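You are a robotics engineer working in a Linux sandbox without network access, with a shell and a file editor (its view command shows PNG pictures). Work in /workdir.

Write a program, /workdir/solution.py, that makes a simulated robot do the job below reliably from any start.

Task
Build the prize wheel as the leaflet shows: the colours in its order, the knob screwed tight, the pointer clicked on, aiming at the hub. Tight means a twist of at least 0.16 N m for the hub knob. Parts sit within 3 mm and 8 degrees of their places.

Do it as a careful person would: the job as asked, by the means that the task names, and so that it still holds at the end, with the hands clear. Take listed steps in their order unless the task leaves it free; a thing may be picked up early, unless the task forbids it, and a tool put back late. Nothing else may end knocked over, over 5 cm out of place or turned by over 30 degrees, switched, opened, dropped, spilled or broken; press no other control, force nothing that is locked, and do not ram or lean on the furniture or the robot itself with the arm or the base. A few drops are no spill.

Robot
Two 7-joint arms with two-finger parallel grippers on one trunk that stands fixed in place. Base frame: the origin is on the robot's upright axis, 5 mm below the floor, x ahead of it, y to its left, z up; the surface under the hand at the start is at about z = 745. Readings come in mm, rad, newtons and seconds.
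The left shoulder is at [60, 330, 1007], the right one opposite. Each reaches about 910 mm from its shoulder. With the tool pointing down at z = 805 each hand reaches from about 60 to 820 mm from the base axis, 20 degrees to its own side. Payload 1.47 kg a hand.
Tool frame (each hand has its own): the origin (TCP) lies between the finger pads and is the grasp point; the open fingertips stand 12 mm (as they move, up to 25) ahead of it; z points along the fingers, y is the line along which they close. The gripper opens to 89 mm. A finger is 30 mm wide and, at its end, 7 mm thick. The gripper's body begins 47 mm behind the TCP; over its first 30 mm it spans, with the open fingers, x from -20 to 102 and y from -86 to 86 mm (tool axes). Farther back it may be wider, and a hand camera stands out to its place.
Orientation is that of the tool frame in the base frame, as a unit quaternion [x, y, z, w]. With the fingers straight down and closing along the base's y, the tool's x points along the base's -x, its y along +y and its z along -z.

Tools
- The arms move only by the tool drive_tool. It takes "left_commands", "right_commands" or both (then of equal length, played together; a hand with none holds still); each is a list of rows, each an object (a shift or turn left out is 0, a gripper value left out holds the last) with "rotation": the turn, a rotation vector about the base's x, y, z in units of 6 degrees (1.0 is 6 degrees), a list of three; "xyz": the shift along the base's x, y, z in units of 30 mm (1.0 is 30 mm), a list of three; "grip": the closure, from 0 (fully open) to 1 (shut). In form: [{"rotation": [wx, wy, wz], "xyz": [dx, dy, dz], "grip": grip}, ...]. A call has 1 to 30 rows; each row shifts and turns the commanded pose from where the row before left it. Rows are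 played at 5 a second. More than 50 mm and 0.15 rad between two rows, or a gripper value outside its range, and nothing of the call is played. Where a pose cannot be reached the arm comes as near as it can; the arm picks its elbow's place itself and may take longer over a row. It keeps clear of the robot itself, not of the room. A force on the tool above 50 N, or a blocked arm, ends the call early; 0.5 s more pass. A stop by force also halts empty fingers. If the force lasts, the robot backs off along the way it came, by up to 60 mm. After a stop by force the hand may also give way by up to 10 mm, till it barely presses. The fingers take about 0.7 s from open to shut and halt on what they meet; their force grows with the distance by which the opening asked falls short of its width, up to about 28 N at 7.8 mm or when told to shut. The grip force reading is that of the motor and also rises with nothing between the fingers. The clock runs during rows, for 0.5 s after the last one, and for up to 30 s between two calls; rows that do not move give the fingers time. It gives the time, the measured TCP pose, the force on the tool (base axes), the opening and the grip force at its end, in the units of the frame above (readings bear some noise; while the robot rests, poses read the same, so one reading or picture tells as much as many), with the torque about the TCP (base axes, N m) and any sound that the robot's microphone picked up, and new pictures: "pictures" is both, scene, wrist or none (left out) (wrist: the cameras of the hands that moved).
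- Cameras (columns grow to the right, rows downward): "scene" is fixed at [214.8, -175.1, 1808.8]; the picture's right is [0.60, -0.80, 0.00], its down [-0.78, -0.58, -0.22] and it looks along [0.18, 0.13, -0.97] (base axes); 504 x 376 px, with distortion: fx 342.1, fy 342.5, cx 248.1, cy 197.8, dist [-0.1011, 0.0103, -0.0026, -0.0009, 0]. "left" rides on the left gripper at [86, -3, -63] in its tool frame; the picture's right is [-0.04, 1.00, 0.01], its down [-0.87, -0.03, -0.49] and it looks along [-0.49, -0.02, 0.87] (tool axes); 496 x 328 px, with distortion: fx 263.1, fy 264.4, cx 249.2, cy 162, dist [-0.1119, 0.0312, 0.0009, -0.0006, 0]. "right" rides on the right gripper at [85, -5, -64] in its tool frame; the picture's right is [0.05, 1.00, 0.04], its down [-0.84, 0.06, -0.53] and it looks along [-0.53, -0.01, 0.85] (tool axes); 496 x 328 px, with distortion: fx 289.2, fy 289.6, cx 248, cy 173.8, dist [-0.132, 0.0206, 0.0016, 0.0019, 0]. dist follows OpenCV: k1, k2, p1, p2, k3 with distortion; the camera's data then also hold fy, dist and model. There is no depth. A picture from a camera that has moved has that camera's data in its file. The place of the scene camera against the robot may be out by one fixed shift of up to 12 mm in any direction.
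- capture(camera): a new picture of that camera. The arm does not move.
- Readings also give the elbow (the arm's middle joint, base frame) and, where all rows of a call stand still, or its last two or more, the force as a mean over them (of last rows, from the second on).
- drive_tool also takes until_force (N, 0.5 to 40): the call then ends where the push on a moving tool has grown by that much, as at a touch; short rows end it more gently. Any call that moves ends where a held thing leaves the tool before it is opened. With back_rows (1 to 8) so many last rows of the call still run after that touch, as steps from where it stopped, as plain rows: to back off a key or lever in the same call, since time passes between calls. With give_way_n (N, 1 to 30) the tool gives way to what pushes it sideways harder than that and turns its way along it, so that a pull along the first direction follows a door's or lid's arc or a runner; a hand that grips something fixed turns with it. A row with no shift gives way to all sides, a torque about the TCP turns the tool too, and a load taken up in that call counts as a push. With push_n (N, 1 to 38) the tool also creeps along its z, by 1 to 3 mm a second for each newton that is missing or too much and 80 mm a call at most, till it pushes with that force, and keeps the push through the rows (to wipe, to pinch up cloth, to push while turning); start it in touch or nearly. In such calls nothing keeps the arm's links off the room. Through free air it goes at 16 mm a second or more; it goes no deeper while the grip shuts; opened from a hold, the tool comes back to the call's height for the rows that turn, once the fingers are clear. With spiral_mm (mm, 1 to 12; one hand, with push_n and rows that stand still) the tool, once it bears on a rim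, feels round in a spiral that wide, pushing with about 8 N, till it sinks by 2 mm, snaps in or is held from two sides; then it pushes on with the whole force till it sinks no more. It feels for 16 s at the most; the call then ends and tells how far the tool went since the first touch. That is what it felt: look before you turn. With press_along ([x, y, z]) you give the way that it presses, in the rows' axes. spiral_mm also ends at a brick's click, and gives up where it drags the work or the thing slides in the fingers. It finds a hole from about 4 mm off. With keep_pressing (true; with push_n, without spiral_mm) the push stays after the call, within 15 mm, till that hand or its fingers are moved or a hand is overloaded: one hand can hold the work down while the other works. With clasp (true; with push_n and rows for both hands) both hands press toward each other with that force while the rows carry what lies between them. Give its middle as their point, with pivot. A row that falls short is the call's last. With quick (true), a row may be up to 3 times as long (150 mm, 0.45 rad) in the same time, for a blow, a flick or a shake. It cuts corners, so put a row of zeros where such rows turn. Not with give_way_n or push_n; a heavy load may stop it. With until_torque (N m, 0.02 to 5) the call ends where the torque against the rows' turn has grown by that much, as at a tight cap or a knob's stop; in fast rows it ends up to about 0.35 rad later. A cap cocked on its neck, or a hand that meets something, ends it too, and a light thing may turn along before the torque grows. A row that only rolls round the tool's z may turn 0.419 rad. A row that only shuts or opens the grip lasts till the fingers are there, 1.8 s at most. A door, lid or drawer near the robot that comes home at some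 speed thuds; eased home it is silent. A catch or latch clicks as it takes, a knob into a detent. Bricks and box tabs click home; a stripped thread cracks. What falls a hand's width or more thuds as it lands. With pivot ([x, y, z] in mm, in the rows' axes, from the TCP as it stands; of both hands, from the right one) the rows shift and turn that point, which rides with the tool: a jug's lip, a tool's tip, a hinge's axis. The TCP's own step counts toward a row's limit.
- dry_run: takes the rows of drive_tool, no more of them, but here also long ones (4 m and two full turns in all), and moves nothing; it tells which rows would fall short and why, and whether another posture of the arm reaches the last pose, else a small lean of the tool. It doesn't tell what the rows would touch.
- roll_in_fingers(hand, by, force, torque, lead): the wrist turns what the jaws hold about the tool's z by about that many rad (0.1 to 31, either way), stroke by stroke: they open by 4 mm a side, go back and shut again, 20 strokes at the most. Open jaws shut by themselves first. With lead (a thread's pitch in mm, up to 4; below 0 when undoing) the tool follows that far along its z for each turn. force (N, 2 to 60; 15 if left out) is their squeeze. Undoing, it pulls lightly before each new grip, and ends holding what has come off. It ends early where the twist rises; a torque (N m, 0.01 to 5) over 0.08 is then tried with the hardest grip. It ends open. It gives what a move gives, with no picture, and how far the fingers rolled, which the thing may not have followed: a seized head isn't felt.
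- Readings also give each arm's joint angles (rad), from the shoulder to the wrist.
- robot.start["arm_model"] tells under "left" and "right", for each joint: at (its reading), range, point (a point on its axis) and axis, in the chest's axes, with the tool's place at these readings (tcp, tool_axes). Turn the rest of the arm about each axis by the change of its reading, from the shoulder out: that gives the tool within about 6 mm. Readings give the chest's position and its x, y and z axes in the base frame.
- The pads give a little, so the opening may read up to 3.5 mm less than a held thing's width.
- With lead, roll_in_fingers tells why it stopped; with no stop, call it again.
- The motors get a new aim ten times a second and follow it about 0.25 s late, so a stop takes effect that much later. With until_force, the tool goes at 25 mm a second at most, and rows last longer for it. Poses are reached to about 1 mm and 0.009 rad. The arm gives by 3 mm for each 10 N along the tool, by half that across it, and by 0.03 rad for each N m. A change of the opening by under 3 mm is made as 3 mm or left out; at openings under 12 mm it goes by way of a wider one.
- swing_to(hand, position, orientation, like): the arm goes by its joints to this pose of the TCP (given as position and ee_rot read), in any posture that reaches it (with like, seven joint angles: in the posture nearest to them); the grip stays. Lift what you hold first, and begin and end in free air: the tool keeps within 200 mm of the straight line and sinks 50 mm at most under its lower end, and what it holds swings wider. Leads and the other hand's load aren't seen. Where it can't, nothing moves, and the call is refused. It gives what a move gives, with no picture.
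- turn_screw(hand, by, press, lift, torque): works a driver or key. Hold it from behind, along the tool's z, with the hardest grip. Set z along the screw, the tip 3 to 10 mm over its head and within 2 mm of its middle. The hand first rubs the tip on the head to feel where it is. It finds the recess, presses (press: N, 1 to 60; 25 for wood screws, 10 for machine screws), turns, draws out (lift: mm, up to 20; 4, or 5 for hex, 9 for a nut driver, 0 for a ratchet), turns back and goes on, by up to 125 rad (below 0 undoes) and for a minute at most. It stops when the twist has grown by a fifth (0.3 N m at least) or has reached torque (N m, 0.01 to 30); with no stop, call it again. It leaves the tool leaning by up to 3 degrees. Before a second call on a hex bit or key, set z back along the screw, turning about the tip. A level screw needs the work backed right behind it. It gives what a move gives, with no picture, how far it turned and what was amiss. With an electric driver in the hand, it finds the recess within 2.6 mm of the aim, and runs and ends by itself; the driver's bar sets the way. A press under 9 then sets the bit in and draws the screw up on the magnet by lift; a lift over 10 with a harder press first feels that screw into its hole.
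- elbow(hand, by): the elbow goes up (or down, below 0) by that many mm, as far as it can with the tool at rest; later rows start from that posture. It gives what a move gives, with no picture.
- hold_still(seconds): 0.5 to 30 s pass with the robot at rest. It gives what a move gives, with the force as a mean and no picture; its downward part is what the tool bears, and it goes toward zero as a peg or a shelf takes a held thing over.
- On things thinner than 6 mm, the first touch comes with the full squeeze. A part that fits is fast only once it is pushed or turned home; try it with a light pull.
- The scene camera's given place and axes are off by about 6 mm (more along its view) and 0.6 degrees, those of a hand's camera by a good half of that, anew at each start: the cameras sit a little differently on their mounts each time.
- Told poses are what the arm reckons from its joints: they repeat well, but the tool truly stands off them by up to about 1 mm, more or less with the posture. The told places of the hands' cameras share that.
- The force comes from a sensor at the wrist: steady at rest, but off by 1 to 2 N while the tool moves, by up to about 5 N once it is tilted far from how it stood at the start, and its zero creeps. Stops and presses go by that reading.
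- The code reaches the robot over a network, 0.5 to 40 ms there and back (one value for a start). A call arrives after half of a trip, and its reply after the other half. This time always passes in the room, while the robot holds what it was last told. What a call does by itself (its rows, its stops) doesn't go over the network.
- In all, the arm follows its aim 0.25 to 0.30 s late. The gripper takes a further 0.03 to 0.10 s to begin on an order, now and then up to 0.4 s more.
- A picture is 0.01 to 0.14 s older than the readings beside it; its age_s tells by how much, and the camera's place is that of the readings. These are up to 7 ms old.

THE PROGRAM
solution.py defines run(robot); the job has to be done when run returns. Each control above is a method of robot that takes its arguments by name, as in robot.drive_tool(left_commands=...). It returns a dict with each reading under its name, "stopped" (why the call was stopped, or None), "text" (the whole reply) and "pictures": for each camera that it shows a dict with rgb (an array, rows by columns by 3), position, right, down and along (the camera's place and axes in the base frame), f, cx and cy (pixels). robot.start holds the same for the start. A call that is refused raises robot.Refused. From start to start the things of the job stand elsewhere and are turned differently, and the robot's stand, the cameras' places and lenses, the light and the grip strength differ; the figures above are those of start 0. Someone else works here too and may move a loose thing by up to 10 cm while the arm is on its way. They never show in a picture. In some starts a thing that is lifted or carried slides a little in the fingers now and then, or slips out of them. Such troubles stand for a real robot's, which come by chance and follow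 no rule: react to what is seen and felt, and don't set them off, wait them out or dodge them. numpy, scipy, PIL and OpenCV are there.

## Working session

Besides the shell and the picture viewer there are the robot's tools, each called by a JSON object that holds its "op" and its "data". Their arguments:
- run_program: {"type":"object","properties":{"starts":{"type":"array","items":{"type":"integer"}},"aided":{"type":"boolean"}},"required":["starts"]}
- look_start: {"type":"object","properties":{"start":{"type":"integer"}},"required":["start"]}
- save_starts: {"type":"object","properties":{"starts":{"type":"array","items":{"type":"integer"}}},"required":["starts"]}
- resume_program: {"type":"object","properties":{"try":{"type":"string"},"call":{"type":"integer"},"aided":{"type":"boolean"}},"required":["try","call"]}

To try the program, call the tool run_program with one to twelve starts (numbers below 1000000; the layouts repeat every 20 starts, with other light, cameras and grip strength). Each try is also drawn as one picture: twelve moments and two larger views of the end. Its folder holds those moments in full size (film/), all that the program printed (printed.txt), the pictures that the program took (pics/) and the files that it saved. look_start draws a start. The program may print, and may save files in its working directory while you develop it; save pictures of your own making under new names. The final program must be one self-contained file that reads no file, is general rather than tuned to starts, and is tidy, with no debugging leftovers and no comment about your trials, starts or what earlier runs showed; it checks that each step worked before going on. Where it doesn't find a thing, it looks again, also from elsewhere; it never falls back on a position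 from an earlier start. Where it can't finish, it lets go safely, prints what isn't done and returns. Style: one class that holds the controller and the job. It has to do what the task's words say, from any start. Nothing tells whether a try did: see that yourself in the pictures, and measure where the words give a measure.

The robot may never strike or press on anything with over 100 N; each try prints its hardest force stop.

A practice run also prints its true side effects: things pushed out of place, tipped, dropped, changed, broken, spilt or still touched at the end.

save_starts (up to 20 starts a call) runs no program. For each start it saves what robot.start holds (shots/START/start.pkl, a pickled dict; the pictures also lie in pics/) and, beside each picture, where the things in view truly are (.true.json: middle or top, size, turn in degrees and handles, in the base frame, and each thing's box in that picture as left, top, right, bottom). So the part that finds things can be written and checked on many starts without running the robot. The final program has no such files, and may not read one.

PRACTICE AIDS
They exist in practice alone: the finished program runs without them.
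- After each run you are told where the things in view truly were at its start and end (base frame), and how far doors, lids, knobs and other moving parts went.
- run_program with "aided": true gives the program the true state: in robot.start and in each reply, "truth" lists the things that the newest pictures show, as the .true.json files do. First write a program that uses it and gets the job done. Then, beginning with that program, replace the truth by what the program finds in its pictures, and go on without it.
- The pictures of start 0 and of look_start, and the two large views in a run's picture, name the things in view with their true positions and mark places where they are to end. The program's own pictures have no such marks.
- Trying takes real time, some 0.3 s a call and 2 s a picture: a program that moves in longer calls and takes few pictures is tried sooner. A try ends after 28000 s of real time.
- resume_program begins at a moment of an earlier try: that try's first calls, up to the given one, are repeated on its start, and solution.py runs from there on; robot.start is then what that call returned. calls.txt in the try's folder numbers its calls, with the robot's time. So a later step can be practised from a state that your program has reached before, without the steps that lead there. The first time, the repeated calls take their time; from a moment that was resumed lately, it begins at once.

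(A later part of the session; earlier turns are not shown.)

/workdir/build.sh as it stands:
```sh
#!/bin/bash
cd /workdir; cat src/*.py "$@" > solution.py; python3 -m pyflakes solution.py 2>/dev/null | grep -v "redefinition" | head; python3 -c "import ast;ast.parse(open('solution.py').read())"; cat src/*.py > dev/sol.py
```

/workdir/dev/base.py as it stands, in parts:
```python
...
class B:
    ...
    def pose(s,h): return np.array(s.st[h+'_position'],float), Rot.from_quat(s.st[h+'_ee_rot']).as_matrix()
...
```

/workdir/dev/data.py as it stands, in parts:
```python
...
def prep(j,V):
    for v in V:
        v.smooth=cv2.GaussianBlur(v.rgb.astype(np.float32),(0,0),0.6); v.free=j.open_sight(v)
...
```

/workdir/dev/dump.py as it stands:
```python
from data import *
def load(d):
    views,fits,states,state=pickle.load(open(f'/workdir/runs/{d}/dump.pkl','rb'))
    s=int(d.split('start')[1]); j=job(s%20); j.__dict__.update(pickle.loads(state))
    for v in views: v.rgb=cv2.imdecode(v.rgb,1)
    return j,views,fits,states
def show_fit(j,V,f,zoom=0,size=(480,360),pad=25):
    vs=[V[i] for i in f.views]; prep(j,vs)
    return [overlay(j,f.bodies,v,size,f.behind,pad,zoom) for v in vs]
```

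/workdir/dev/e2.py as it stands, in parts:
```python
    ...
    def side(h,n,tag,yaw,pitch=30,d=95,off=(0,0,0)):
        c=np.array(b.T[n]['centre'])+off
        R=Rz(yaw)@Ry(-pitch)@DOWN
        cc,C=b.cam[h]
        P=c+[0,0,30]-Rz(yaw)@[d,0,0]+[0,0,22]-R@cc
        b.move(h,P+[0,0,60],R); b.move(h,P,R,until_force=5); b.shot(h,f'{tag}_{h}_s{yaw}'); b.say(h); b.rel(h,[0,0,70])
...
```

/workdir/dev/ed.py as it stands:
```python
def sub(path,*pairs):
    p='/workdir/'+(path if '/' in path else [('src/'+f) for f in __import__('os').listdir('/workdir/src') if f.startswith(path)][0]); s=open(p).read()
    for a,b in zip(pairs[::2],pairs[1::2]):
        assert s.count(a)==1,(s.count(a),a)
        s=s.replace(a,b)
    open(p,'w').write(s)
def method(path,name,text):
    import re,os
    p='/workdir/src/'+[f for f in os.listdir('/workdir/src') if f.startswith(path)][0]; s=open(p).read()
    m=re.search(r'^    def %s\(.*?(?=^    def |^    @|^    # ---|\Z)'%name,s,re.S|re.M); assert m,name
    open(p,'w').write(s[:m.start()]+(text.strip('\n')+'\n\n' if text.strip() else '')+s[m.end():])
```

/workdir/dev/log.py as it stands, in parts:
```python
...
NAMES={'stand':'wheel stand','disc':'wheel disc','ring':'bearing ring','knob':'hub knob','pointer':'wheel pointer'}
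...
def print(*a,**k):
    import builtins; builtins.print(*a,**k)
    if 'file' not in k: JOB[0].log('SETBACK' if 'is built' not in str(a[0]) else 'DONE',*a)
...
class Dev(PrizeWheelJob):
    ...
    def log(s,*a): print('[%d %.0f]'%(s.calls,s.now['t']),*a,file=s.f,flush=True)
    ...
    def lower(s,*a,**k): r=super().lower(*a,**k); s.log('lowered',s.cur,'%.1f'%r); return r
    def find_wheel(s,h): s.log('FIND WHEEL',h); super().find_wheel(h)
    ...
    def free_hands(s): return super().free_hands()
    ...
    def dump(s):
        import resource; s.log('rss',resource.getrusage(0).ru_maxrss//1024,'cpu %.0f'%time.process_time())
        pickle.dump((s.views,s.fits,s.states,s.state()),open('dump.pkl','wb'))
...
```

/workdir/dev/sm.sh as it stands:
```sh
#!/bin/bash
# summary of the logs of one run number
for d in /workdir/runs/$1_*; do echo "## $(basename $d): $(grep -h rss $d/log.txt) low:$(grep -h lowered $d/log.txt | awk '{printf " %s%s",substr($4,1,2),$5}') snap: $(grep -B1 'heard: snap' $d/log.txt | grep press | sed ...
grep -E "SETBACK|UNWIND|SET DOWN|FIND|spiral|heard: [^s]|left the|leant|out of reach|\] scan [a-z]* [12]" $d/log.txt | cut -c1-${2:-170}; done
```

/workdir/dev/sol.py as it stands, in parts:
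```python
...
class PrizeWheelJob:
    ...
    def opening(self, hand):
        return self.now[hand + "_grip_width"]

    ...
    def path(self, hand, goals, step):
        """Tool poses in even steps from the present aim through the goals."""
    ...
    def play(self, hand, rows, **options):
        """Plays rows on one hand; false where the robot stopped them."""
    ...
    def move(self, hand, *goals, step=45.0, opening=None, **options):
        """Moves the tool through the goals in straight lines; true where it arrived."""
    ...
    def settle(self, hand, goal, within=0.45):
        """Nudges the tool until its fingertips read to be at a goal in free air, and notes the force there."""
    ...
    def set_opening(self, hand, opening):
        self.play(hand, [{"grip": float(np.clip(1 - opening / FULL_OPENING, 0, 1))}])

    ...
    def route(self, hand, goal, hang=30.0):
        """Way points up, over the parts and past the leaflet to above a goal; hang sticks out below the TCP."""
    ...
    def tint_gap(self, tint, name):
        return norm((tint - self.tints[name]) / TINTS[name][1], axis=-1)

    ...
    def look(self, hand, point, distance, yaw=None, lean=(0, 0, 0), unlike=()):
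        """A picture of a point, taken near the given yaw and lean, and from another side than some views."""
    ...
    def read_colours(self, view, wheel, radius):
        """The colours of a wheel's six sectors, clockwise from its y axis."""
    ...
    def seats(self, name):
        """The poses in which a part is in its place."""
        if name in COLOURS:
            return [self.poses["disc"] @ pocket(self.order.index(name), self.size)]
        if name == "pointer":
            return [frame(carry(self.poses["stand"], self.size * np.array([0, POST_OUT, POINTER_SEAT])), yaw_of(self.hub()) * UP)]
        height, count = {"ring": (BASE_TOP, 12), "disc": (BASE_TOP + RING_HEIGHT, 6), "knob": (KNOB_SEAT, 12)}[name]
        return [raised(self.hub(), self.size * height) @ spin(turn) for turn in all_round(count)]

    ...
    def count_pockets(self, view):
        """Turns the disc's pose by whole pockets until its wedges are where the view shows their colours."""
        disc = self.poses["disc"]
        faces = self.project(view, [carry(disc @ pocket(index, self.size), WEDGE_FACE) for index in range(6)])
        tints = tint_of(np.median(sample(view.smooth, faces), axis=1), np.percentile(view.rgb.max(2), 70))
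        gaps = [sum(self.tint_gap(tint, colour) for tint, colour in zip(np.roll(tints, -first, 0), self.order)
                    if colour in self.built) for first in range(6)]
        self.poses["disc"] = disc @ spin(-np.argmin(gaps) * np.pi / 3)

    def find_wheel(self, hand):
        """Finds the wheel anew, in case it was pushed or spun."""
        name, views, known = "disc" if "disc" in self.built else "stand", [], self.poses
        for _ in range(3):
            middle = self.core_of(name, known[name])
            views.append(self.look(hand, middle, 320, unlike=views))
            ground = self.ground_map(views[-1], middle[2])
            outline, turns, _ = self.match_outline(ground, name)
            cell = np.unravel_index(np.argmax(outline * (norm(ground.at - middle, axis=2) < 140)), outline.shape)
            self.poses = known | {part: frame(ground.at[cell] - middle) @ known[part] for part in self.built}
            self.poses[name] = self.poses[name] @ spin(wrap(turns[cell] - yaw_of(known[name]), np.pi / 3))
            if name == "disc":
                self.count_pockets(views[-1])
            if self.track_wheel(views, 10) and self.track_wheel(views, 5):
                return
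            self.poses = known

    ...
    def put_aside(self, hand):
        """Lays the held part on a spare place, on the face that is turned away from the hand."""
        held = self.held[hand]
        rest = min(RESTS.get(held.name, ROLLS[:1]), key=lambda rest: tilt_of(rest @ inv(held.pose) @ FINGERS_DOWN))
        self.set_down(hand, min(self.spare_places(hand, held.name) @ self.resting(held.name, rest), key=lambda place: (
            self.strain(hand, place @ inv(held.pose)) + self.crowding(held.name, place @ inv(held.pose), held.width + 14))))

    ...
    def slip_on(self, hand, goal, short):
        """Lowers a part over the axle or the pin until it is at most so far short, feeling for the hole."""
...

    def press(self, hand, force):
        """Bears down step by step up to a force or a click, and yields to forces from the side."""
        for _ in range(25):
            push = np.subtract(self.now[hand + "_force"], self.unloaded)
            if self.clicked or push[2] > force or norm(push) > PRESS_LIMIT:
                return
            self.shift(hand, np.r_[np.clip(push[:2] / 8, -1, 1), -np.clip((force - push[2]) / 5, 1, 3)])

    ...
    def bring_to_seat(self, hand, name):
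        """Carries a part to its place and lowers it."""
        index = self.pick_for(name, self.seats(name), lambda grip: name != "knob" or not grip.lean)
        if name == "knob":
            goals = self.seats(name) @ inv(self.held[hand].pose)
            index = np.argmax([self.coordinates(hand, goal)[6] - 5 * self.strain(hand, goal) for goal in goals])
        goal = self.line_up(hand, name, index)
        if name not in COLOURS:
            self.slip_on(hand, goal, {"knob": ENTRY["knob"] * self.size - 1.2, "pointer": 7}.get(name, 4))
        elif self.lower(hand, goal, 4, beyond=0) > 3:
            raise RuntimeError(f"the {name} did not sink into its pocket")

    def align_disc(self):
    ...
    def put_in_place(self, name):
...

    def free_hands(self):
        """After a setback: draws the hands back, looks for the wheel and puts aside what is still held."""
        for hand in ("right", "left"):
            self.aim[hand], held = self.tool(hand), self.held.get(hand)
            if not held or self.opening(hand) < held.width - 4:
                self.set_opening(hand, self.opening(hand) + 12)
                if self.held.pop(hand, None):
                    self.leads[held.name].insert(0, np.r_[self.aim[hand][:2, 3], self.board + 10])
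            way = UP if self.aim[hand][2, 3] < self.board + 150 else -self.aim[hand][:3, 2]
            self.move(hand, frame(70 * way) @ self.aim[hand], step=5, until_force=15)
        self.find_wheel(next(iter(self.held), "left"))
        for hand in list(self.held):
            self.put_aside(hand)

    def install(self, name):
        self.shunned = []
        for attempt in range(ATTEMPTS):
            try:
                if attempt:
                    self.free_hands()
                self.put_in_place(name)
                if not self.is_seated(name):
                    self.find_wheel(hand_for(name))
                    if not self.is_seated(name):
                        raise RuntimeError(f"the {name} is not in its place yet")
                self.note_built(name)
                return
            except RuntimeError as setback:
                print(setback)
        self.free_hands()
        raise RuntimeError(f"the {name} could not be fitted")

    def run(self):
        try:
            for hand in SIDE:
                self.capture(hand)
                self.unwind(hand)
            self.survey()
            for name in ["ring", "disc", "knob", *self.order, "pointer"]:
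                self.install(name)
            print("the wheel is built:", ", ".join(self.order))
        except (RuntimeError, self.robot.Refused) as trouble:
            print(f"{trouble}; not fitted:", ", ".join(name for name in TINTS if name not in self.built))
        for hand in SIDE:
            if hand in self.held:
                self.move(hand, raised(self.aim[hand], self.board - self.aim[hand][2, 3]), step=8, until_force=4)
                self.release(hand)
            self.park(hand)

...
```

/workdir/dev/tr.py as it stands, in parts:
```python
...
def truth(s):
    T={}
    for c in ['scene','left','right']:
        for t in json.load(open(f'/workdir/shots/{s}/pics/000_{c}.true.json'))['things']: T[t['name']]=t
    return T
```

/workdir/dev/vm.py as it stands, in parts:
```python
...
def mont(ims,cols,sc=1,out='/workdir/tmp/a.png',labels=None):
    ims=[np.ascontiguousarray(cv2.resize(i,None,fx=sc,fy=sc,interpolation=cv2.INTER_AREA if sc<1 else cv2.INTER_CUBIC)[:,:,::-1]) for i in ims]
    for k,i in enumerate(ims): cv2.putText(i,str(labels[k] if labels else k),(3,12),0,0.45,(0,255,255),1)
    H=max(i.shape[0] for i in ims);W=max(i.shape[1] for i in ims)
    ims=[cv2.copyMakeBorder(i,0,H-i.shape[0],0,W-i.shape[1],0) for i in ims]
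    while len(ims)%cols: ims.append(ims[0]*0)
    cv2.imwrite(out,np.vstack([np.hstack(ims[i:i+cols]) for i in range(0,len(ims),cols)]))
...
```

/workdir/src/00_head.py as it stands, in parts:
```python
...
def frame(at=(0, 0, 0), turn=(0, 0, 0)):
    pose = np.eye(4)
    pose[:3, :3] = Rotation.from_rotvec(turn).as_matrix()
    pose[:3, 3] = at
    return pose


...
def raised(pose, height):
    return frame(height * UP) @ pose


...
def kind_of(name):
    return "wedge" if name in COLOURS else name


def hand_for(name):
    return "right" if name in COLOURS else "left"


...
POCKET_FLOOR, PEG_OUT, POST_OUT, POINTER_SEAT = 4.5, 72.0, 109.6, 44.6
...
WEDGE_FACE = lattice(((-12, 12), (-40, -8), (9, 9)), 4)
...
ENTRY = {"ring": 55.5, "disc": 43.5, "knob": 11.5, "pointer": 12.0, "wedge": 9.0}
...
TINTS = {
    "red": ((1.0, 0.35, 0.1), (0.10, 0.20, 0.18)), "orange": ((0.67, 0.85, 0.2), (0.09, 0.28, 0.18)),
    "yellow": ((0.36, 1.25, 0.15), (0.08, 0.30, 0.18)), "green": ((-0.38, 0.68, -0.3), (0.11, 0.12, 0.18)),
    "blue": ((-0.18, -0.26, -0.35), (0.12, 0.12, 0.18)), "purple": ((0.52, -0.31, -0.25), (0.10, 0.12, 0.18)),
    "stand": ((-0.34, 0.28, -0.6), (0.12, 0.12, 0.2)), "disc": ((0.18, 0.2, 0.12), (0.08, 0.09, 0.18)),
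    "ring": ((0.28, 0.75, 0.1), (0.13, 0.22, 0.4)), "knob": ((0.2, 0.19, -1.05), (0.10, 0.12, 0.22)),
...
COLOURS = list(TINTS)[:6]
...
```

```bash
cd /workdir && cp -r src tmp/src_v22 && ./py - <<'EOF'
from ed import *
sub('60','''        gaps = [sum(self.tint_gap(tint, colour) for tint, colour in zip(np.roll(tints, -first, 0), self.order)
                    if colour in self.built) for first in range(6)]
''','''        gaps = [sum(min(self.tint_gap(tint, colour), 6) for tint, colour in zip(np.roll(tints, -first, 0), self.order)
                    if colour in self.built) + 1.5 * (first > 0) for first in range(6)]
''',
'''            if name == "disc":
                self.count_pockets(views[-1])''','''            if name == "disc" and hand not in self.held:
                self.count_pockets(views[-1])''',
'''        elif self.lower(hand, goal, 4, beyond=0) > 3:
            raise RuntimeError(f"the {name} did not sink into its pocket")
''','''        else:
            self.sink_in(hand, goal)
''',
'''        if name not in COLOURS:
            self.slip_on(hand, goal, {"knob": ENTRY["knob"] * self.size - 1.2, "pointer": 7}.get(name, 4))
        else:
            self.sink_in(hand, goal)
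''','''        if name in COLOURS:
            self.sink_in(hand, goal)
        else:
            self.slip_on(hand, goal, {"knob": ENTRY["knob"] * self.size - 1.2, "pointer": 7}.get(name, 4))
''',
'''    def press(self, hand, force):''','''    def sink_in(self, hand, goal):
        """Lowers a wedge into its pocket; where it catches on the rim or a rib, tries a little to each side."""
        held = self.held[hand]
        for x, y in ((0, 0), (0, -1.2), (0, 1.2), (1, 0), (-1, 0)):
            shifted = goal @ frame(held.pose[:3, :2] @ (x, y))
            if x or y:
                self.move(hand, raised(self.aim[hand], 7))
                self.settle(hand, raised(shifted, (self.aim[hand] - goal)[2, 3]))
            if self.lower(hand, shifted, 4, beyond=0) < 2.4:
                return
        raise RuntimeError(f"the {held.name} did not sink into its pocket")

    def press(self, hand, force):''',
'''    def free_hands(self):
        """After a setback: draws the hands back, looks for the wheel and puts aside what is still held."""
''','''    def free_hands(self):
        """After a setback: draws the hands back and puts aside what is still held."""
''',
'''        self.find_wheel(next(iter(self.held), "left"))
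        for hand in list(self.held):
            self.put_aside(hand)
''','''        for hand in list(self.held):
            self.find_wheel(hand)
            self.put_aside(hand)
''',
'''                    self.free_hands()
                self.put_in_place(name)''','''                    self.free_hands()
                    self.find_wheel(hand_for(name))
                self.put_in_place(name)''',
'''    def run(self):''','''    def check_colours(self):
        """Reads the colours off the finished wheel."""
        face, views = raised(self.poses["disc"], (POCKET_FLOOR + WEDGE_FACE[0, 2]) * self.size), []
        for _ in range(3):
            views.append(self.look("left", face[:3, 3], 300, unlike=views))
            if self.read_colours(views[-1], face, PEG_OUT * self.size) == self.order:
                return
        raise RuntimeError("the colours on the wheel do not read as in the leaflet")

    def run(self):''',
'''                self.install(name)
            print(''','''                self.install(name)
            self.check_colours()
            print(''',
'''print(f"{trouble}; not fitted:", ", ".join(name for name in TINTS if name not in self.built))''',
'''print(f"{trouble}; not fitted:", ", ".join(name for name in TINTS if name not in self.built) or "nothing")''')
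EOF
cat > dev/drop.py <<'EOF'

class Drop(Dev):
    """lets parts fall once on their way, to exercise the recovery"""
    WHO=('ring','disc','knob','pointer'); dropped=None
    def line_up(s,h,n,i):
        if s.dropped is None: s.dropped=set(); s.rng=np.random.default_rng(int(abs(s.poses['stand'][0,3])*1000))
        if n in s.WHO and n not in s.dropped:
            s.dropped.add(n); held=s.held[h]
            goal=raised(s.seats(n)[i],max(ENTRY[kind_of(n)]+24,50))@inv(held.pose)
            P=[p for p in s.path(h,s.route(h,goal,30),20)]
            k=max(2,int(len(P)*s.rng.uniform(0.3,1.0))); s.move(h,*P[2:k:2],P[k-1])
            w=s.opening(h); d=(P[min(k+2,len(P)-1)]-P[k-1])[:3,3]/30/3
            s.play(h,[{'grip':float(1-(w+6)/89),'xyz':d.tolist()},{'xyz':d.tolist()},{'xyz':d.tolist()}]); s.set_opening(h,0); s.log('SET DOWN DROP',n,k,len(P),s.now[h+'_position'])
            raise RuntimeError('dropped '+n)
        return super().line_up(h,n,i)
    def install(s,n):
        if n not in COLOURS: super().install(n)
    def align_disc(s): pass
    def check_colours(s): pass
def run(robot):
    j=Drop(robot)
    try: j.run()
    finally: j.dump()
EOF
./build.sh dev/log.py dev/drop.py && sed -i 's/|leant|out of reach|/|leant|/' dev/sm.sh
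```

```text
(no output)
```

{"op": "run_program", "data": {"starts": [60,61,63,66,67,70], "aided": true}}

```text
start 60: the program ran to its end; ended at 662 s after 425 calls; force stops 0; side effects: none; picture: runs/023_start60/film.png
truly, at the start (base frame, mm): wheel stand middle [524.0, -51.0, 790.0], turned 8.0 degrees; bearing ring middle [755.0, 196.0, 751.0], turned 96.0 degrees; wheel disc middle [465.0, 259.0, 770.0], turned 53.0 degrees; purple prize wedge middle [568.0, -240.0, 768.0], turned -136.0 degrees; red prize wedge middle [695.0, -216.0, 768.0], turned -133.0 degrees; blue prize wedge middle [707.0, -397.0, 768.0], turned -30.0 degrees; orange prize wedge middle [436.0, -226.0, 768.0], turned 87.0 degrees; green prize wedge middle [532.0, -431.0, 762.0], turned 42.0 degrees; yellow prize wedge middle [424.0, -371.0, 768.0], turned -24.0 degrees; hub knob middle [620.0, 223.0, 765.0], turned 59.0 degrees; wheel pointer middle [699.0, 92.0, 763.0], turned 21.0 degrees; wheel parts board middle [577.0, -47.0, 750.0], turned -92.0 degrees
truly, at the end (base frame, mm): wheel stand middle [524.0, -51.0, 790.0], turned 8.0 degrees; bearing ring middle [528.0, -76.0, 778.0], turned 104.0 degrees; wheel disc middle [500.0, -55.0, 820.0], turned 54.0 degrees; purple prize wedge middle [568.0, -240.0, 768.0], turned -136.0 degrees; red prize wedge middle [695.0, -216.0, 768.0], turned -133.0 degrees; blue prize wedge middle [707.0, -397.0, 768.0], turned -30.0 degrees; orange prize wedge middle [436.0, -226.0, 768.0], turned 87.0 degrees; green prize wedge middle [532.0, -431.0, 762.0], turned 42.0 degrees; yellow prize wedge middle [424.0, -371.0, 768.0], turned -24.0 degrees; hub knob middle [620.0, 223.0, 765.0], turned 59.0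 degrees; wheel pointer middle [699.0, 92.0, 763.0], turned 21.0 degrees
dropped ring
dropped disc
the disc was not found
the disc was not found
the disc was not found
the disc was not found
the disc was not found
the disc could not be fitted; not fitted: red, orange, yellow, green, blue, purple, disc, knob, pointer

start 61: the program ran to its end; ended at 335 s after 187 calls; force stops 0; side effects: none; picture: runs/023_start61/film.png
truly, at the start (base frame, mm): wheel stand middle [487.0, -13.0, 790.0], turned 20.0 degrees; bearing ring middle [553.0, 372.0, 748.0], turned 15.0 degrees; wheel disc middle [382.0, 268.0, 768.0], turned -59.0 degrees; yellow prize wedge middle [401.0, -316.0, 766.0], turned -70.0 degrees; red prize wedge middle [614.0, -163.0, 766.0], turned 126.0 degrees; purple prize wedge middle [423.0, -192.0, 766.0], turned 85.0 degrees; orange prize wedge middle [705.0, -333.0, 760.0], turned 132.0 degrees; green prize wedge middle [562.0, -377.0, 763.0], turned -109.0 degrees; blue prize wedge middle [500.0, -182.0, 766.0], turned -158.0 degrees; hub knob middle [543.0, 291.0, 763.0], turned -2.0 degrees; wheel pointer middle [654.0, 154.0, 754.0], turned -86.0 degrees; wheel parts board middle [517.0, -17.0, 747.0], turned -88.0 degrees
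truly, at the end (base frame, mm): wheel stand middle [487.0, -13.0, 790.0], turned 20.0 degrees; bearing ring middle [550.0, 347.0, 748.0], turned 9.0 degrees; wheel disc middle [382.0, 268.0, 768.0], turned -59.0 degrees; yellow prize wedge middle [401.0, -316.0, 766.0], turned -70.0 degrees; red prize wedge middle [614.0, -163.0, 766.0], turned 126.0 degrees; purple prize wedge middle [423.0, -192.0, 766.0], turned 85.0 degrees; orange prize wedge middle [705.0, -333.0, 760.0], turned 132.0 degrees; green prize wedge middle [562.0, -377.0, 763.0], turned -109.0 degrees; blue prize wedge middle [500.0, -182.0, 766.0], turned -158.0 degrees; hub knob middle [543.0, 291.0, 763.0], turned -2.0 degrees; wheel pointer middle [654.0, 154.0, 754.0], turned -86.0 degrees
dropped ring
the fingers met something beside the ring
the fingers met something beside the ring
the fingers met something beside the ring
the fingers met something beside the ring
the fingers met something beside the ring
the ring could not be fitted; not fitted: red, orange, yellow, green, blue, purple, disc, ring, knob, pointer

start 63: the program ran to its end; ended at 594 s after 423 calls; force stops 0; side effects: none; picture: runs/023_start63/film.png
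truly, at the start (base frame, mm): wheel stand middle [402.0, 121.0, 794.0], turned 4.0 degrees; bearing ring middle [563.0, 429.0, 764.0], turned -46.0 degrees; wheel disc middle [394.0, 348.0, 773.0], turned -63.0 degrees; blue prize wedge middle [265.0, -40.0, 769.0], turned 72.0 degrees; purple prize wedge middle [550.0, -99.0, 771.0], turned 73.0 degrees; yellow prize wedge middle [298.0, -275.0, 761.0], turned -7.0 degrees; orange prize wedge middle [603.0, -173.0, 765.0], turned -178.0 degrees; green prize wedge middle [419.0, -262.0, 766.0], turned -44.0 degrees; red prize wedge middle [411.0, -70.0, 771.0], turned -41.0 degrees; hub knob middle [526.0, 317.0, 769.0], turned 99.0 degrees; wheel pointer middle [547.0, 230.0, 767.0], turned 86.0 degrees; wheel parts board middle [427.0, 106.0, 753.0], turned -91.0 degrees; wheel leaflet middle [744.0, 176.0, 873.0], turned -94.0 degrees
truly, at the end (base frame, mm): wheel stand middle [402.0, 121.0, 794.0], turned 4.0 degrees; bearing ring middle [404.0, 95.0, 781.0], turned -34.0 degrees; wheel disc middle [426.0, 183.0, 818.0], turned -64.0 degrees; blue prize wedge middle [265.0, -40.0, 769.0], turned 72.0 degrees; purple prize wedge middle [550.0, -99.0, 771.0], turned 73.0 degrees; yellow prize wedge middle [298.0, -275.0, 761.0], turned -7.0 degrees; orange prize wedge middle [603.0, -173.0, 765.0], turned -178.0 degrees; green prize wedge middle [419.0, -262.0, 766.0], turned -44.0 degrees; red prize wedge middle [411.0, -70.0, 771.0], turned -41.0 degrees; hub knob middle [526.0, 317.0, 769.0], turned 99.0 degrees; wheel pointer middle [547.0, 230.0, 767.0], turned 86.0 degrees; wheel parts board middle [427.0, 106.0, 753.0], turned -91.0 degrees
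dropped ring
dropped disc
the disc was not found
the disc was not found
the disc was not found
the disc was not found
the disc was not found
the disc could not be fitted; not fitted: red, orange, yellow, green, blue, purple, disc, knob, pointer

start 66: the program ran to its end; ended at 597 s after 415 calls; force stops 0; side effects: none; picture: runs/023_start66/film.png
truly, at the start (base frame, mm): wheel stand middle [572.0, -38.0, 793.0], turned -58.0 degrees; bearing ring middle [575.0, 108.0, 762.0], turned 62.0 degrees; wheel disc middle [437.0, 243.0, 772.0], turned -61.0 degrees; blue prize wedge middle [419.0, -240.0, 765.0], turned -95.0 degrees; red prize wedge middle [672.0, -192.0, 770.0], turned -164.0 degrees; purple prize wedge middle [589.0, -321.0, 770.0], turned 43.0 degrees; orange prize wedge middle [811.0, -292.0, 760.0], turned 139.0 degrees; green prize wedge middle [717.0, -328.0, 770.0], turned 121.0 degrees; yellow prize wedge middle [533.0, -227.0, 770.0], turned -126.0 degrees; hub knob middle [666.0, 286.0, 758.0], turned -86.0 degrees; wheel pointer middle [593.0, 193.0, 765.0], turned 27.0 degrees; wheel parts board middle [550.0, -35.0, 752.0], turned -77.0 degrees
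truly, at the end (base frame, mm): wheel stand middle [572.0, -38.0, 793.0], turned -58.0 degrees; bearing ring middle [549.0, -52.0, 780.0], turned 57.0 degrees; wheel disc middle [531.0, -3.0, 817.0], turned -56.0 degrees; blue prize wedge middle [419.0, -240.0, 765.0], turned -95.0 degrees; red prize wedge middle [672.0, -192.0, 770.0], turned -164.0 degrees; purple prize wedge middle [589.0, -321.0, 770.0], turned 43.0 degrees; orange prize wedge middle [811.0, -292.0, 760.0], turned 139.0 degrees; green prize wedge middle [717.0, -328.0, 770.0], turned 121.0 degrees; yellow prize wedge middle [533.0, -227.0, 770.0], turned -126.0 degrees; hub knob middle [666.0, 286.0, 758.0], turned -86.0 degrees; wheel pointer middle [593.0, 193.0, 765.0], turned 27.0 degrees; green staff t-shirt middle [672.0, 591.0, 787.0], its own corners (two of the hem, then the upper outer ends) [[760.0, 500.0, 749.0], [553.0, 579.0, 748.0], [562.0, 564.0, 766.0], [724.0, 605.0, 748.0]], the middle of its top edge [589.0, 629.0, 758.0], 14% lying open
dropped ring
dropped disc
the disc was not found
the disc was not found
the disc was not found
the disc was not found
the disc was not found
the disc could not be fitted; not fitted: red, orange, yellow, green, blue, purple, disc, knob, pointer

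start 67: the program ran to its end; ended at 553 s after 388 calls; force stops 0; side effects: none; picture: runs/023_start67/film.png
truly, at the start (base frame, mm): wheel stand middle [604.0, 20.0, 794.0], turned -112.0 degrees; bearing ring middle [779.0, 392.0, 755.0], turned 156.0 degrees; wheel disc middle [555.0, 228.0, 774.0], turned 177.0 degrees; purple prize wedge middle [549.0, -122.0, 772.0], turned -109.0 degrees; yellow prize wedge middle [368.0, -303.0, 766.0], turned -91.0 degrees; blue prize wedge middle [406.0, -56.0, 767.0], turned -150.0 degrees; orange prize wedge middle [684.0, -260.0, 772.0], turned -60.0 degrees; green prize wedge middle [519.0, -341.0, 762.0], turned 74.0 degrees; red prize wedge middle [673.0, -156.0, 772.0], turned 137.0 degrees; hub knob middle [731.0, 267.0, 770.0], turned -66.0 degrees; wheel pointer middle [730.0, 176.0, 768.0], turned -120.0 degrees; wheel parts board middle [599.0, 30.0, 754.0], turned -101.0 degrees
truly, at the end (base frame, mm): wheel stand middle [604.0, 20.0, 794.0], turned -112.0 degrees; bearing ring middle [581.0, 29.0, 782.0], turned 167.0 degrees; wheel disc middle [575.0, 58.0, 826.0], turned -171.0 degrees; purple prize wedge middle [549.0, -122.0, 772.0], turned -109.0 degrees; yellow prize wedge middle [368.0, -303.0, 766.0], turned -91.0 degrees; blue prize wedge middle [406.0, -56.0, 767.0], turned -150.0 degrees; green prize wedge middle [519.0, -341.0, 762.0], turned 74.0 degrees; red prize wedge middle [673.0, -156.0, 772.0], turned 137.0 degrees; hub knob middle [731.0, 267.0, 770.0], turned -66.0 degrees; wheel pointer middle [730.0, 176.0, 768.0], turned -120.0 degrees
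dropped ring
dropped disc
the disc was not found
the disc was not found
the disc was not found
the disc was not found
the disc was not found
the disc could not be fitted; not fitted: red, orange, yellow, green, blue, purple, disc, knob, pointer

start 70: the program ran to its end; ended at 718 s after 327 calls; force stops 0; side effects: none; picture: runs/023_start70/film.png
truly, at the start (base frame, mm): wheel stand middle [451.0, 124.0, 777.0], turned -68.0 degrees; bearing ring middle [715.0, 427.0, 738.0], turned 144.0 degrees; wheel disc middle [374.0, 429.0, 757.0], turned 58.0 degrees; purple prize wedge middle [667.0, -129.0, 755.0], turned -24.0 degrees; yellow prize wedge middle [448.0, -140.0, 755.0], turned -47.0 degrees; blue prize wedge middle [373.0, -54.0, 752.0], turned -161.0 degrees; orange prize wedge middle [658.0, -23.0, 755.0], turned -95.0 degrees; green prize wedge middle [553.0, -158.0, 755.0], turned -32.0 degrees; red prize wedge middle [516.0, -37.0, 755.0], turned -167.0 degrees; hub knob middle [593.0, 496.0, 743.0], turned 118.0 degrees; wheel pointer middle [607.0, 361.0, 744.0], turned -49.0 degrees; wheel parts board middle [497.0, 146.0, 738.0], turned -78.0 degrees; wheel leaflet middle [793.0, 153.0, 857.0], turned -84.0 degrees
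truly, at the end (base frame, mm): wheel stand middle [451.0, 124.0, 777.0], turned -69.0 degrees; wheel disc middle [428.0, 115.0, 785.0], turned 51.0 degrees; purple prize wedge middle [668.0, -129.0, 755.0], turned -24.0 degrees; yellow prize wedge middle [448.0, -140.0, 755.0], turned -47.0 degrees; blue prize wedge middle [372.0, -55.0, 752.0], turned -161.0 degrees; orange prize wedge middle [658.0, -23.0, 755.0], turned -95.0 degrees; green prize wedge middle [553.0, -158.0, 755.0], turned -32.0 degrees; wheel pointer middle [659.0, 366.0, 738.0], turned -126.0 degrees; wheel parts board middle [497.0, 146.0, 738.0], turned -78.0 degrees
dropped ring
dropped disc
dropped knob
dropped pointer
the pointer lies out of reach
the pointer lies out of reach
the pointer lies out of reach
the pointer lies out of reach
the pointer lies out of reach
the pointer could not be fitted; not fitted: red, orange, yellow, green, blue, purple, pointer
```

```bash
cd /workdir && ./py - <<'EOF'
from dump import *
ims=[]
for d in ('023_start60','023_start63','023_start66','023_start67'):
    j,V,F,S=load(d)
    import re
    L=open(f'runs/{d}/log.txt').read().split('\n')
    c=[int(re.match(r'\[(\d+)',l).group(1)) for l in L if 'DROP disc' in l][0]
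    vs=[v for v in V if v.call>c][:3]
    print(d,vs[0].truth['wheel disc'], [v.id for v in vs])
    prep(j,vs)
    ims+=[v.rgb for v in vs]
mont(ims,3)
EOF
grep -A32 "DROP disc" runs/023_start60/log.txt | grep -v "until_force" | cut -c1-250
```

```text
023_start60 {'name': 'wheel disc', 'centre': [503.0, -59.0, 822.0], 'size': [174.0, 174.0, 31.0], 'yaw': 57.0, 'tilt': 41, 'foot_top_z': [748.0, 897.0]} [36, 37, 38]
023_start63 {'name': 'wheel disc', 'centre': [419.0, 181.0, 823.0], 'size': [176.0, 176.0, 31.0], 'yaw': -65.0, 'tilt': 39, 'foot_top_z': [745.0, 901.0]} [36, 37, 38]
023_start66 {'name': 'wheel disc', 'centre': [531.0, -3.0, 817.0], 'size': [180.0, 180.0, 32.0], 'yaw': -56.0, 'tilt': 33, 'foot_top_z': [743.0, 891.0]} [36, 37, 38]
023_start67 {'name': 'wheel disc', 'centre': [575.0, 57.0, 827.0], 'size': [171.0, 171.0, 30.0], 'yaw': -172.0, 'tilt': 42, 'foot_top_z': [756.0, 898.0]} [36, 37, 38]
[122 223] SET DOWN DROP disc 22 23 [528.7, -76.7, 889.8]
[122 223] SETBACK dropped disc
[126 232] FIND WHEEL left
[129 234] seat disc f11 d [-1.8  0.9  0.   0.   0.   2.3] | stand 0.40 n304 [-49.9 -89.6   0.7  22.5   0. ]
[131 238] seat disc f12 d [-2.8  1.2 -0.2 -0.   0.  -3.2] | stand 0.41 n739 [  6.5   0.1   0.4 -12.6   0. ]
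[133 242] seat disc f13 d [-1.7 -0.1  0.  -0.  -0.   2.8] | stand 0.19 n1008 [39.2 67.   0.6 13.6  0. ]
[137 247] scan left 0
[149 262] scan left 1
[163 282] scan left 2
[174 300]     elbow left {'hand': 'left', 'by': 200} [390.0, 439.7, 1025.2] F [0.1, 0.2, -0.3] M 0.02 w 88.4 ['left hand out of reach, approached as far as the arm can: row 1']
[174 301] UNWIND left [3.061, -0.906, -1.894, 1.522, -0.871, 1.347, -0.932] [0.255, -0.508, -0.468, 2.295, -0.23, 1.316, -1.496]
[181 310] SETBACK the disc was not found
[185 319] FIND WHEEL left
[188 321] seat disc f14 d [-1.8  1.  -0.1 -0.   0.  -1.5] | stand 0.49 n348 [  8.6  -0.6   0.5 -16.7   0. ]
[190 325] seat disc f15 d [ 0.8 -0.9 -0.1  0.  -0.   0.8] | stand 0.26 n650 [-71.7 -38.1   0.6 -14.4   0. ]
[192 328] seat disc f16 d [-2.4 -0.7 -0.  -0.   0.  -1.5] | stand 0.23 n1004 [   2.2 -104.9    0.6   -4.5    0. ]
[199 336] scan left 0
[211 354] scan left 1
[225 371] scan left 2
[240 392] SETBACK the disc was not found
[244 401] FIND WHEEL left
[247 403] seat disc f17 d [-1.5  2.  -0.1 -0.   0.  -1.3] | stand 0.47 n350 [  8.1  -0.6   0.6 -16.5   0. ]
[249 407] seat disc f18 d [ 1.  -1.9  0.  -0.   0.  -2.4] | stand 0.25 n647 [-80.8 -37.    0.6   7.7   0. ]
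[251 411] seat disc f19 d [-2.2 -1.5  0.1  0.   0.  -1. ] | stand 0.24 n1014 [ -1.2 -96.1   0.7  -4.    0. ]
```

View /workdir/tmp/a.png

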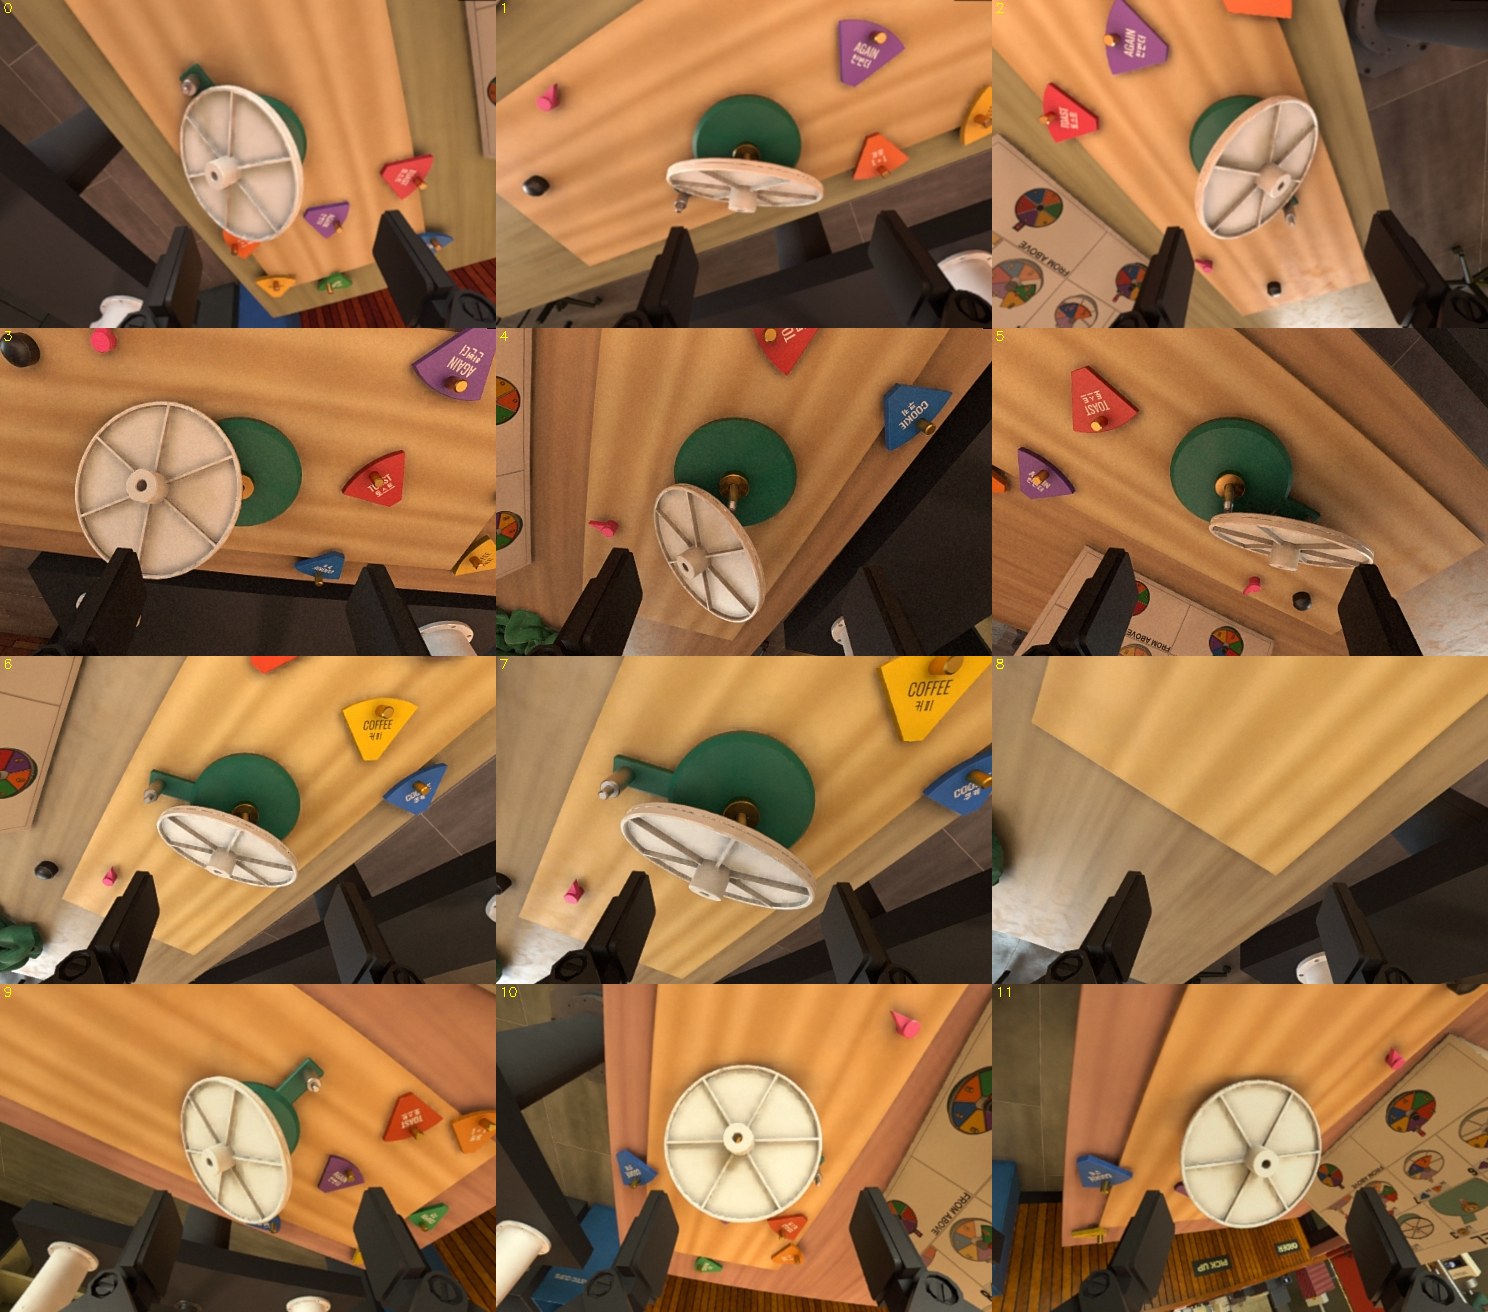

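```bash
cd /workdir && grep -A70 "DROP ring" runs/023_start61/log.txt | grep -v "force': 8\|force': 15\|seat ring" | cut -c1-200 | head -32; grep -A30 "DROP pointer" runs/023_start70/log.txt | grep -v "until_force" | cut -c1-200 | head -12;  ./py - <<'EOF'
from dump import *
ims=[]
for d,n in (('023_start61','ring'),('023_start70','pointer')):
    j,V,F,S=load(d)
    fs=[f for f in F if f.tag=='loose' and f.name==n]
    for f in fs[1:3]:
        vs=[V[i] for i in f.views]; prep(j,vs)
        print(vs[-1].truth[NAMES[n]])
        r=show_fit(j,V,f,4,400,30)
        ims+= r if isinstance(r,list) else [r]
mont(ims,4)
EOF
```

```text
[73 132] SET DOWN DROP ring 8 28 [541.8, 294.0, 882.1]
[73 132] SETBACK dropped ring
[77 141] FIND WHEEL left
[86 154] loose ring f5 0.81 tilt 0 [-0.3  0.1  0.8 -0.   0. ]
[86 154] take ring lean 0 yaw 222 w 34.4
[96 168]     drive_tool left {'until_force': 4} [548.8, 347.8, 774.5] F [-0.1, 0.3, 0.7] M 0.0 w 48.8 ['stopped in row 5 (left hand): FORCE th']
[98 171]     drive_tool left {'until_force': 4} [549.5, 347.5, 775.4] F [-0.9, 0.8, 1.3] M 0.0 w 39.5 ['stopped in row 3 (left hand): FORCE th']
[98 172] SETBACK the fingers met something beside the ring
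[102 181] FIND WHEEL left
[111 196] loose ring f8 0.87 tilt 0 [-0.   0.1  0.4 -0.   0. ]
[111 196] take ring lean 0 yaw 308 w 34.4
[119 206]     drive_tool left {'until_force': 4} [551.2, 347.2, 774.7] F [-0.1, -0.1, 0.6] M 0.01 w 48.8 ['stopped in row 5 (left hand): FORCE th']
[121 208]     drive_tool left {'until_force': 4} [550.7, 346.8, 775.5] F [-0.9, 0.6, 0.4] M 0.0 w 40.0 ['stopped in row 2 (left hand): FORCE th']
[121 209] SETBACK the fingers met something beside the ring
[125 218] FIND WHEEL left
[134 233] loose ring f11 0.78 tilt 0 [-0.4  0.3  0.9  0.   0. ]
[134 233] take ring lean 0 yaw 250 w 34.4
[138 243]     drive_tool left {'until_force': 4} [550.0, 346.7, 774.6] F [-1.6, -0.2, 2.1] M -0.03 w 48.8 ['stopped in row 5 (left hand): FORCE th']
[140 246]     drive_tool left {'until_force': 4} [550.7, 346.4, 775.7] F [0.2, 0.2, 1.6] M 0.01 w 40.0 ['stopped in row 2 (left hand): FORCE th']
[140 247] SETBACK the fingers met something beside the ring
[144 256] FIND WHEEL left
[153 270] loose ring f14 0.77 tilt 0 [-0.2  0.   0.4 -0.   0. ]
[153 270] take ring lean 0 yaw 203 w 34.4
[157 280]     drive_tool left {'until_force': 4} [549.7, 346.9, 774.7] F [-0.2, 0.0, 0.1] M 0.0 w 48.8 ['stopped in row 5 (left hand): FORCE th']
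[159 282]     drive_tool left {'until_force': 4} [549.4, 347.3, 775.7] F [-0.6, 0.4, 0.7] M 0.0 w 40.0 ['stopped in row 2 (left hand): FORCE th']
[159 283] SETBACK the fingers met something beside the ring
[163 292] FIND WHEEL left
[172 307] loose ring f17 0.84 tilt 0 [-0.4  0.4  1.2  0.   0. ]
[172 307] take ring lean 0 yaw 298 w 34.4
[179 316]     drive_tool left {'until_force': 4} [549.8, 348.0, 774.7] F [-0.5, 0.1, 0.8] M -0.01 w 48.8 ['stopped in row 5 (left hand): FORCE th']
[181 319]     drive_tool left {'until_force': 4} [550.1, 347.7, 775.9] F [-0.1, 0.1, 0.4] M 0.01 w 40.0 ['stopped in row 3 (left hand): FORCE th']
[181 320] SETBACK the fingers met something beside the ring
[254 576] SET DOWN DROP pointer 7 18 [588.4, 295.2, 864.1]
[254 576] SETBACK dropped pointer
[258 585] FIND WHEEL left
[261 588] seat pointer f28 d [ 0.3 -0.1  0.   0.  -0.  -0.1] | stand 0.80 n105 [ 0.3 -0.4 -0.2  0.3  0. ] | disc 0.92 n441 [ 0.2 -0.3 -0.1 -0.   0.1]
[261 588] seat pointer f29 d [-0.2 -0.2  0.   0.  -0.   0.1] | stand 0.80 n105 [ 0.3 -0.4 -0.2  0.3  0. ] | disc 0.93 n440 [ 0.3 -0.2  0.  -0.   0.1]
[269 599] loose pointer f30 0.84 tilt 90 [-0.  -0.   0.3 -5.4  1. ]
[269 599] SETBACK the pointer lies out of reach
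[273 610] FIND WHEEL left
[276 614] seat pointer f31 d [-0.4 -0.3 -0.   0.   0.   0.1] | stand 0.84 n75 [ 0.3 -0.1 -0.2  0.4  0. ] | disc 0.93 n440 [ 0.3 -0.5  0.2  0.   0.1]
[276 614] seat pointer f32 d [-0.2 -0.1 -0.   0.   0.  -0. ] | stand 0.85 n75 [ 0.4 -0.4 -0.2  0.6  0. ] | disc 0.93 n441 [ 0.4 -0.6  0.3  0.   0.1]
[282 625] loose pointer f33 0.85 tilt 87 [-0.2  0.1  0.   5.5 -2. ]
[282 625] SETBACK the pointer lies out of reach
{'name': 'bearing ring', 'centre': [550.0, 347.0, 748.0], 'size': [35.0, 33.0, 12.0], 'yaw': 9.0, 'tilt': 0, 'foot_top_z': [742.0, 754.0]}Traceback (most recent call last):
  File "<stdin>", line 9, in <module>
  File "/workdir/dev/dump.py", line 9, in show_fit
    return [overlay(j,f.bodies,v,size,f.behind,pad,zoom) for v in vs]
            ~~~~~~~^^^^^^^^^^^^^^^^^^^^^^^^^^^^^^^^^^^^^
  File "/workdir/dev/data.py", line 22, in overlay
    u0=uv if zoom is None else j.project(v,carry(place_of(bodies[zoom],v),j.size*j.shapes[bodies[zoom].kind].corners))
                                                          ~~~~~~^^^^^^
IndexError: list index out of range
```

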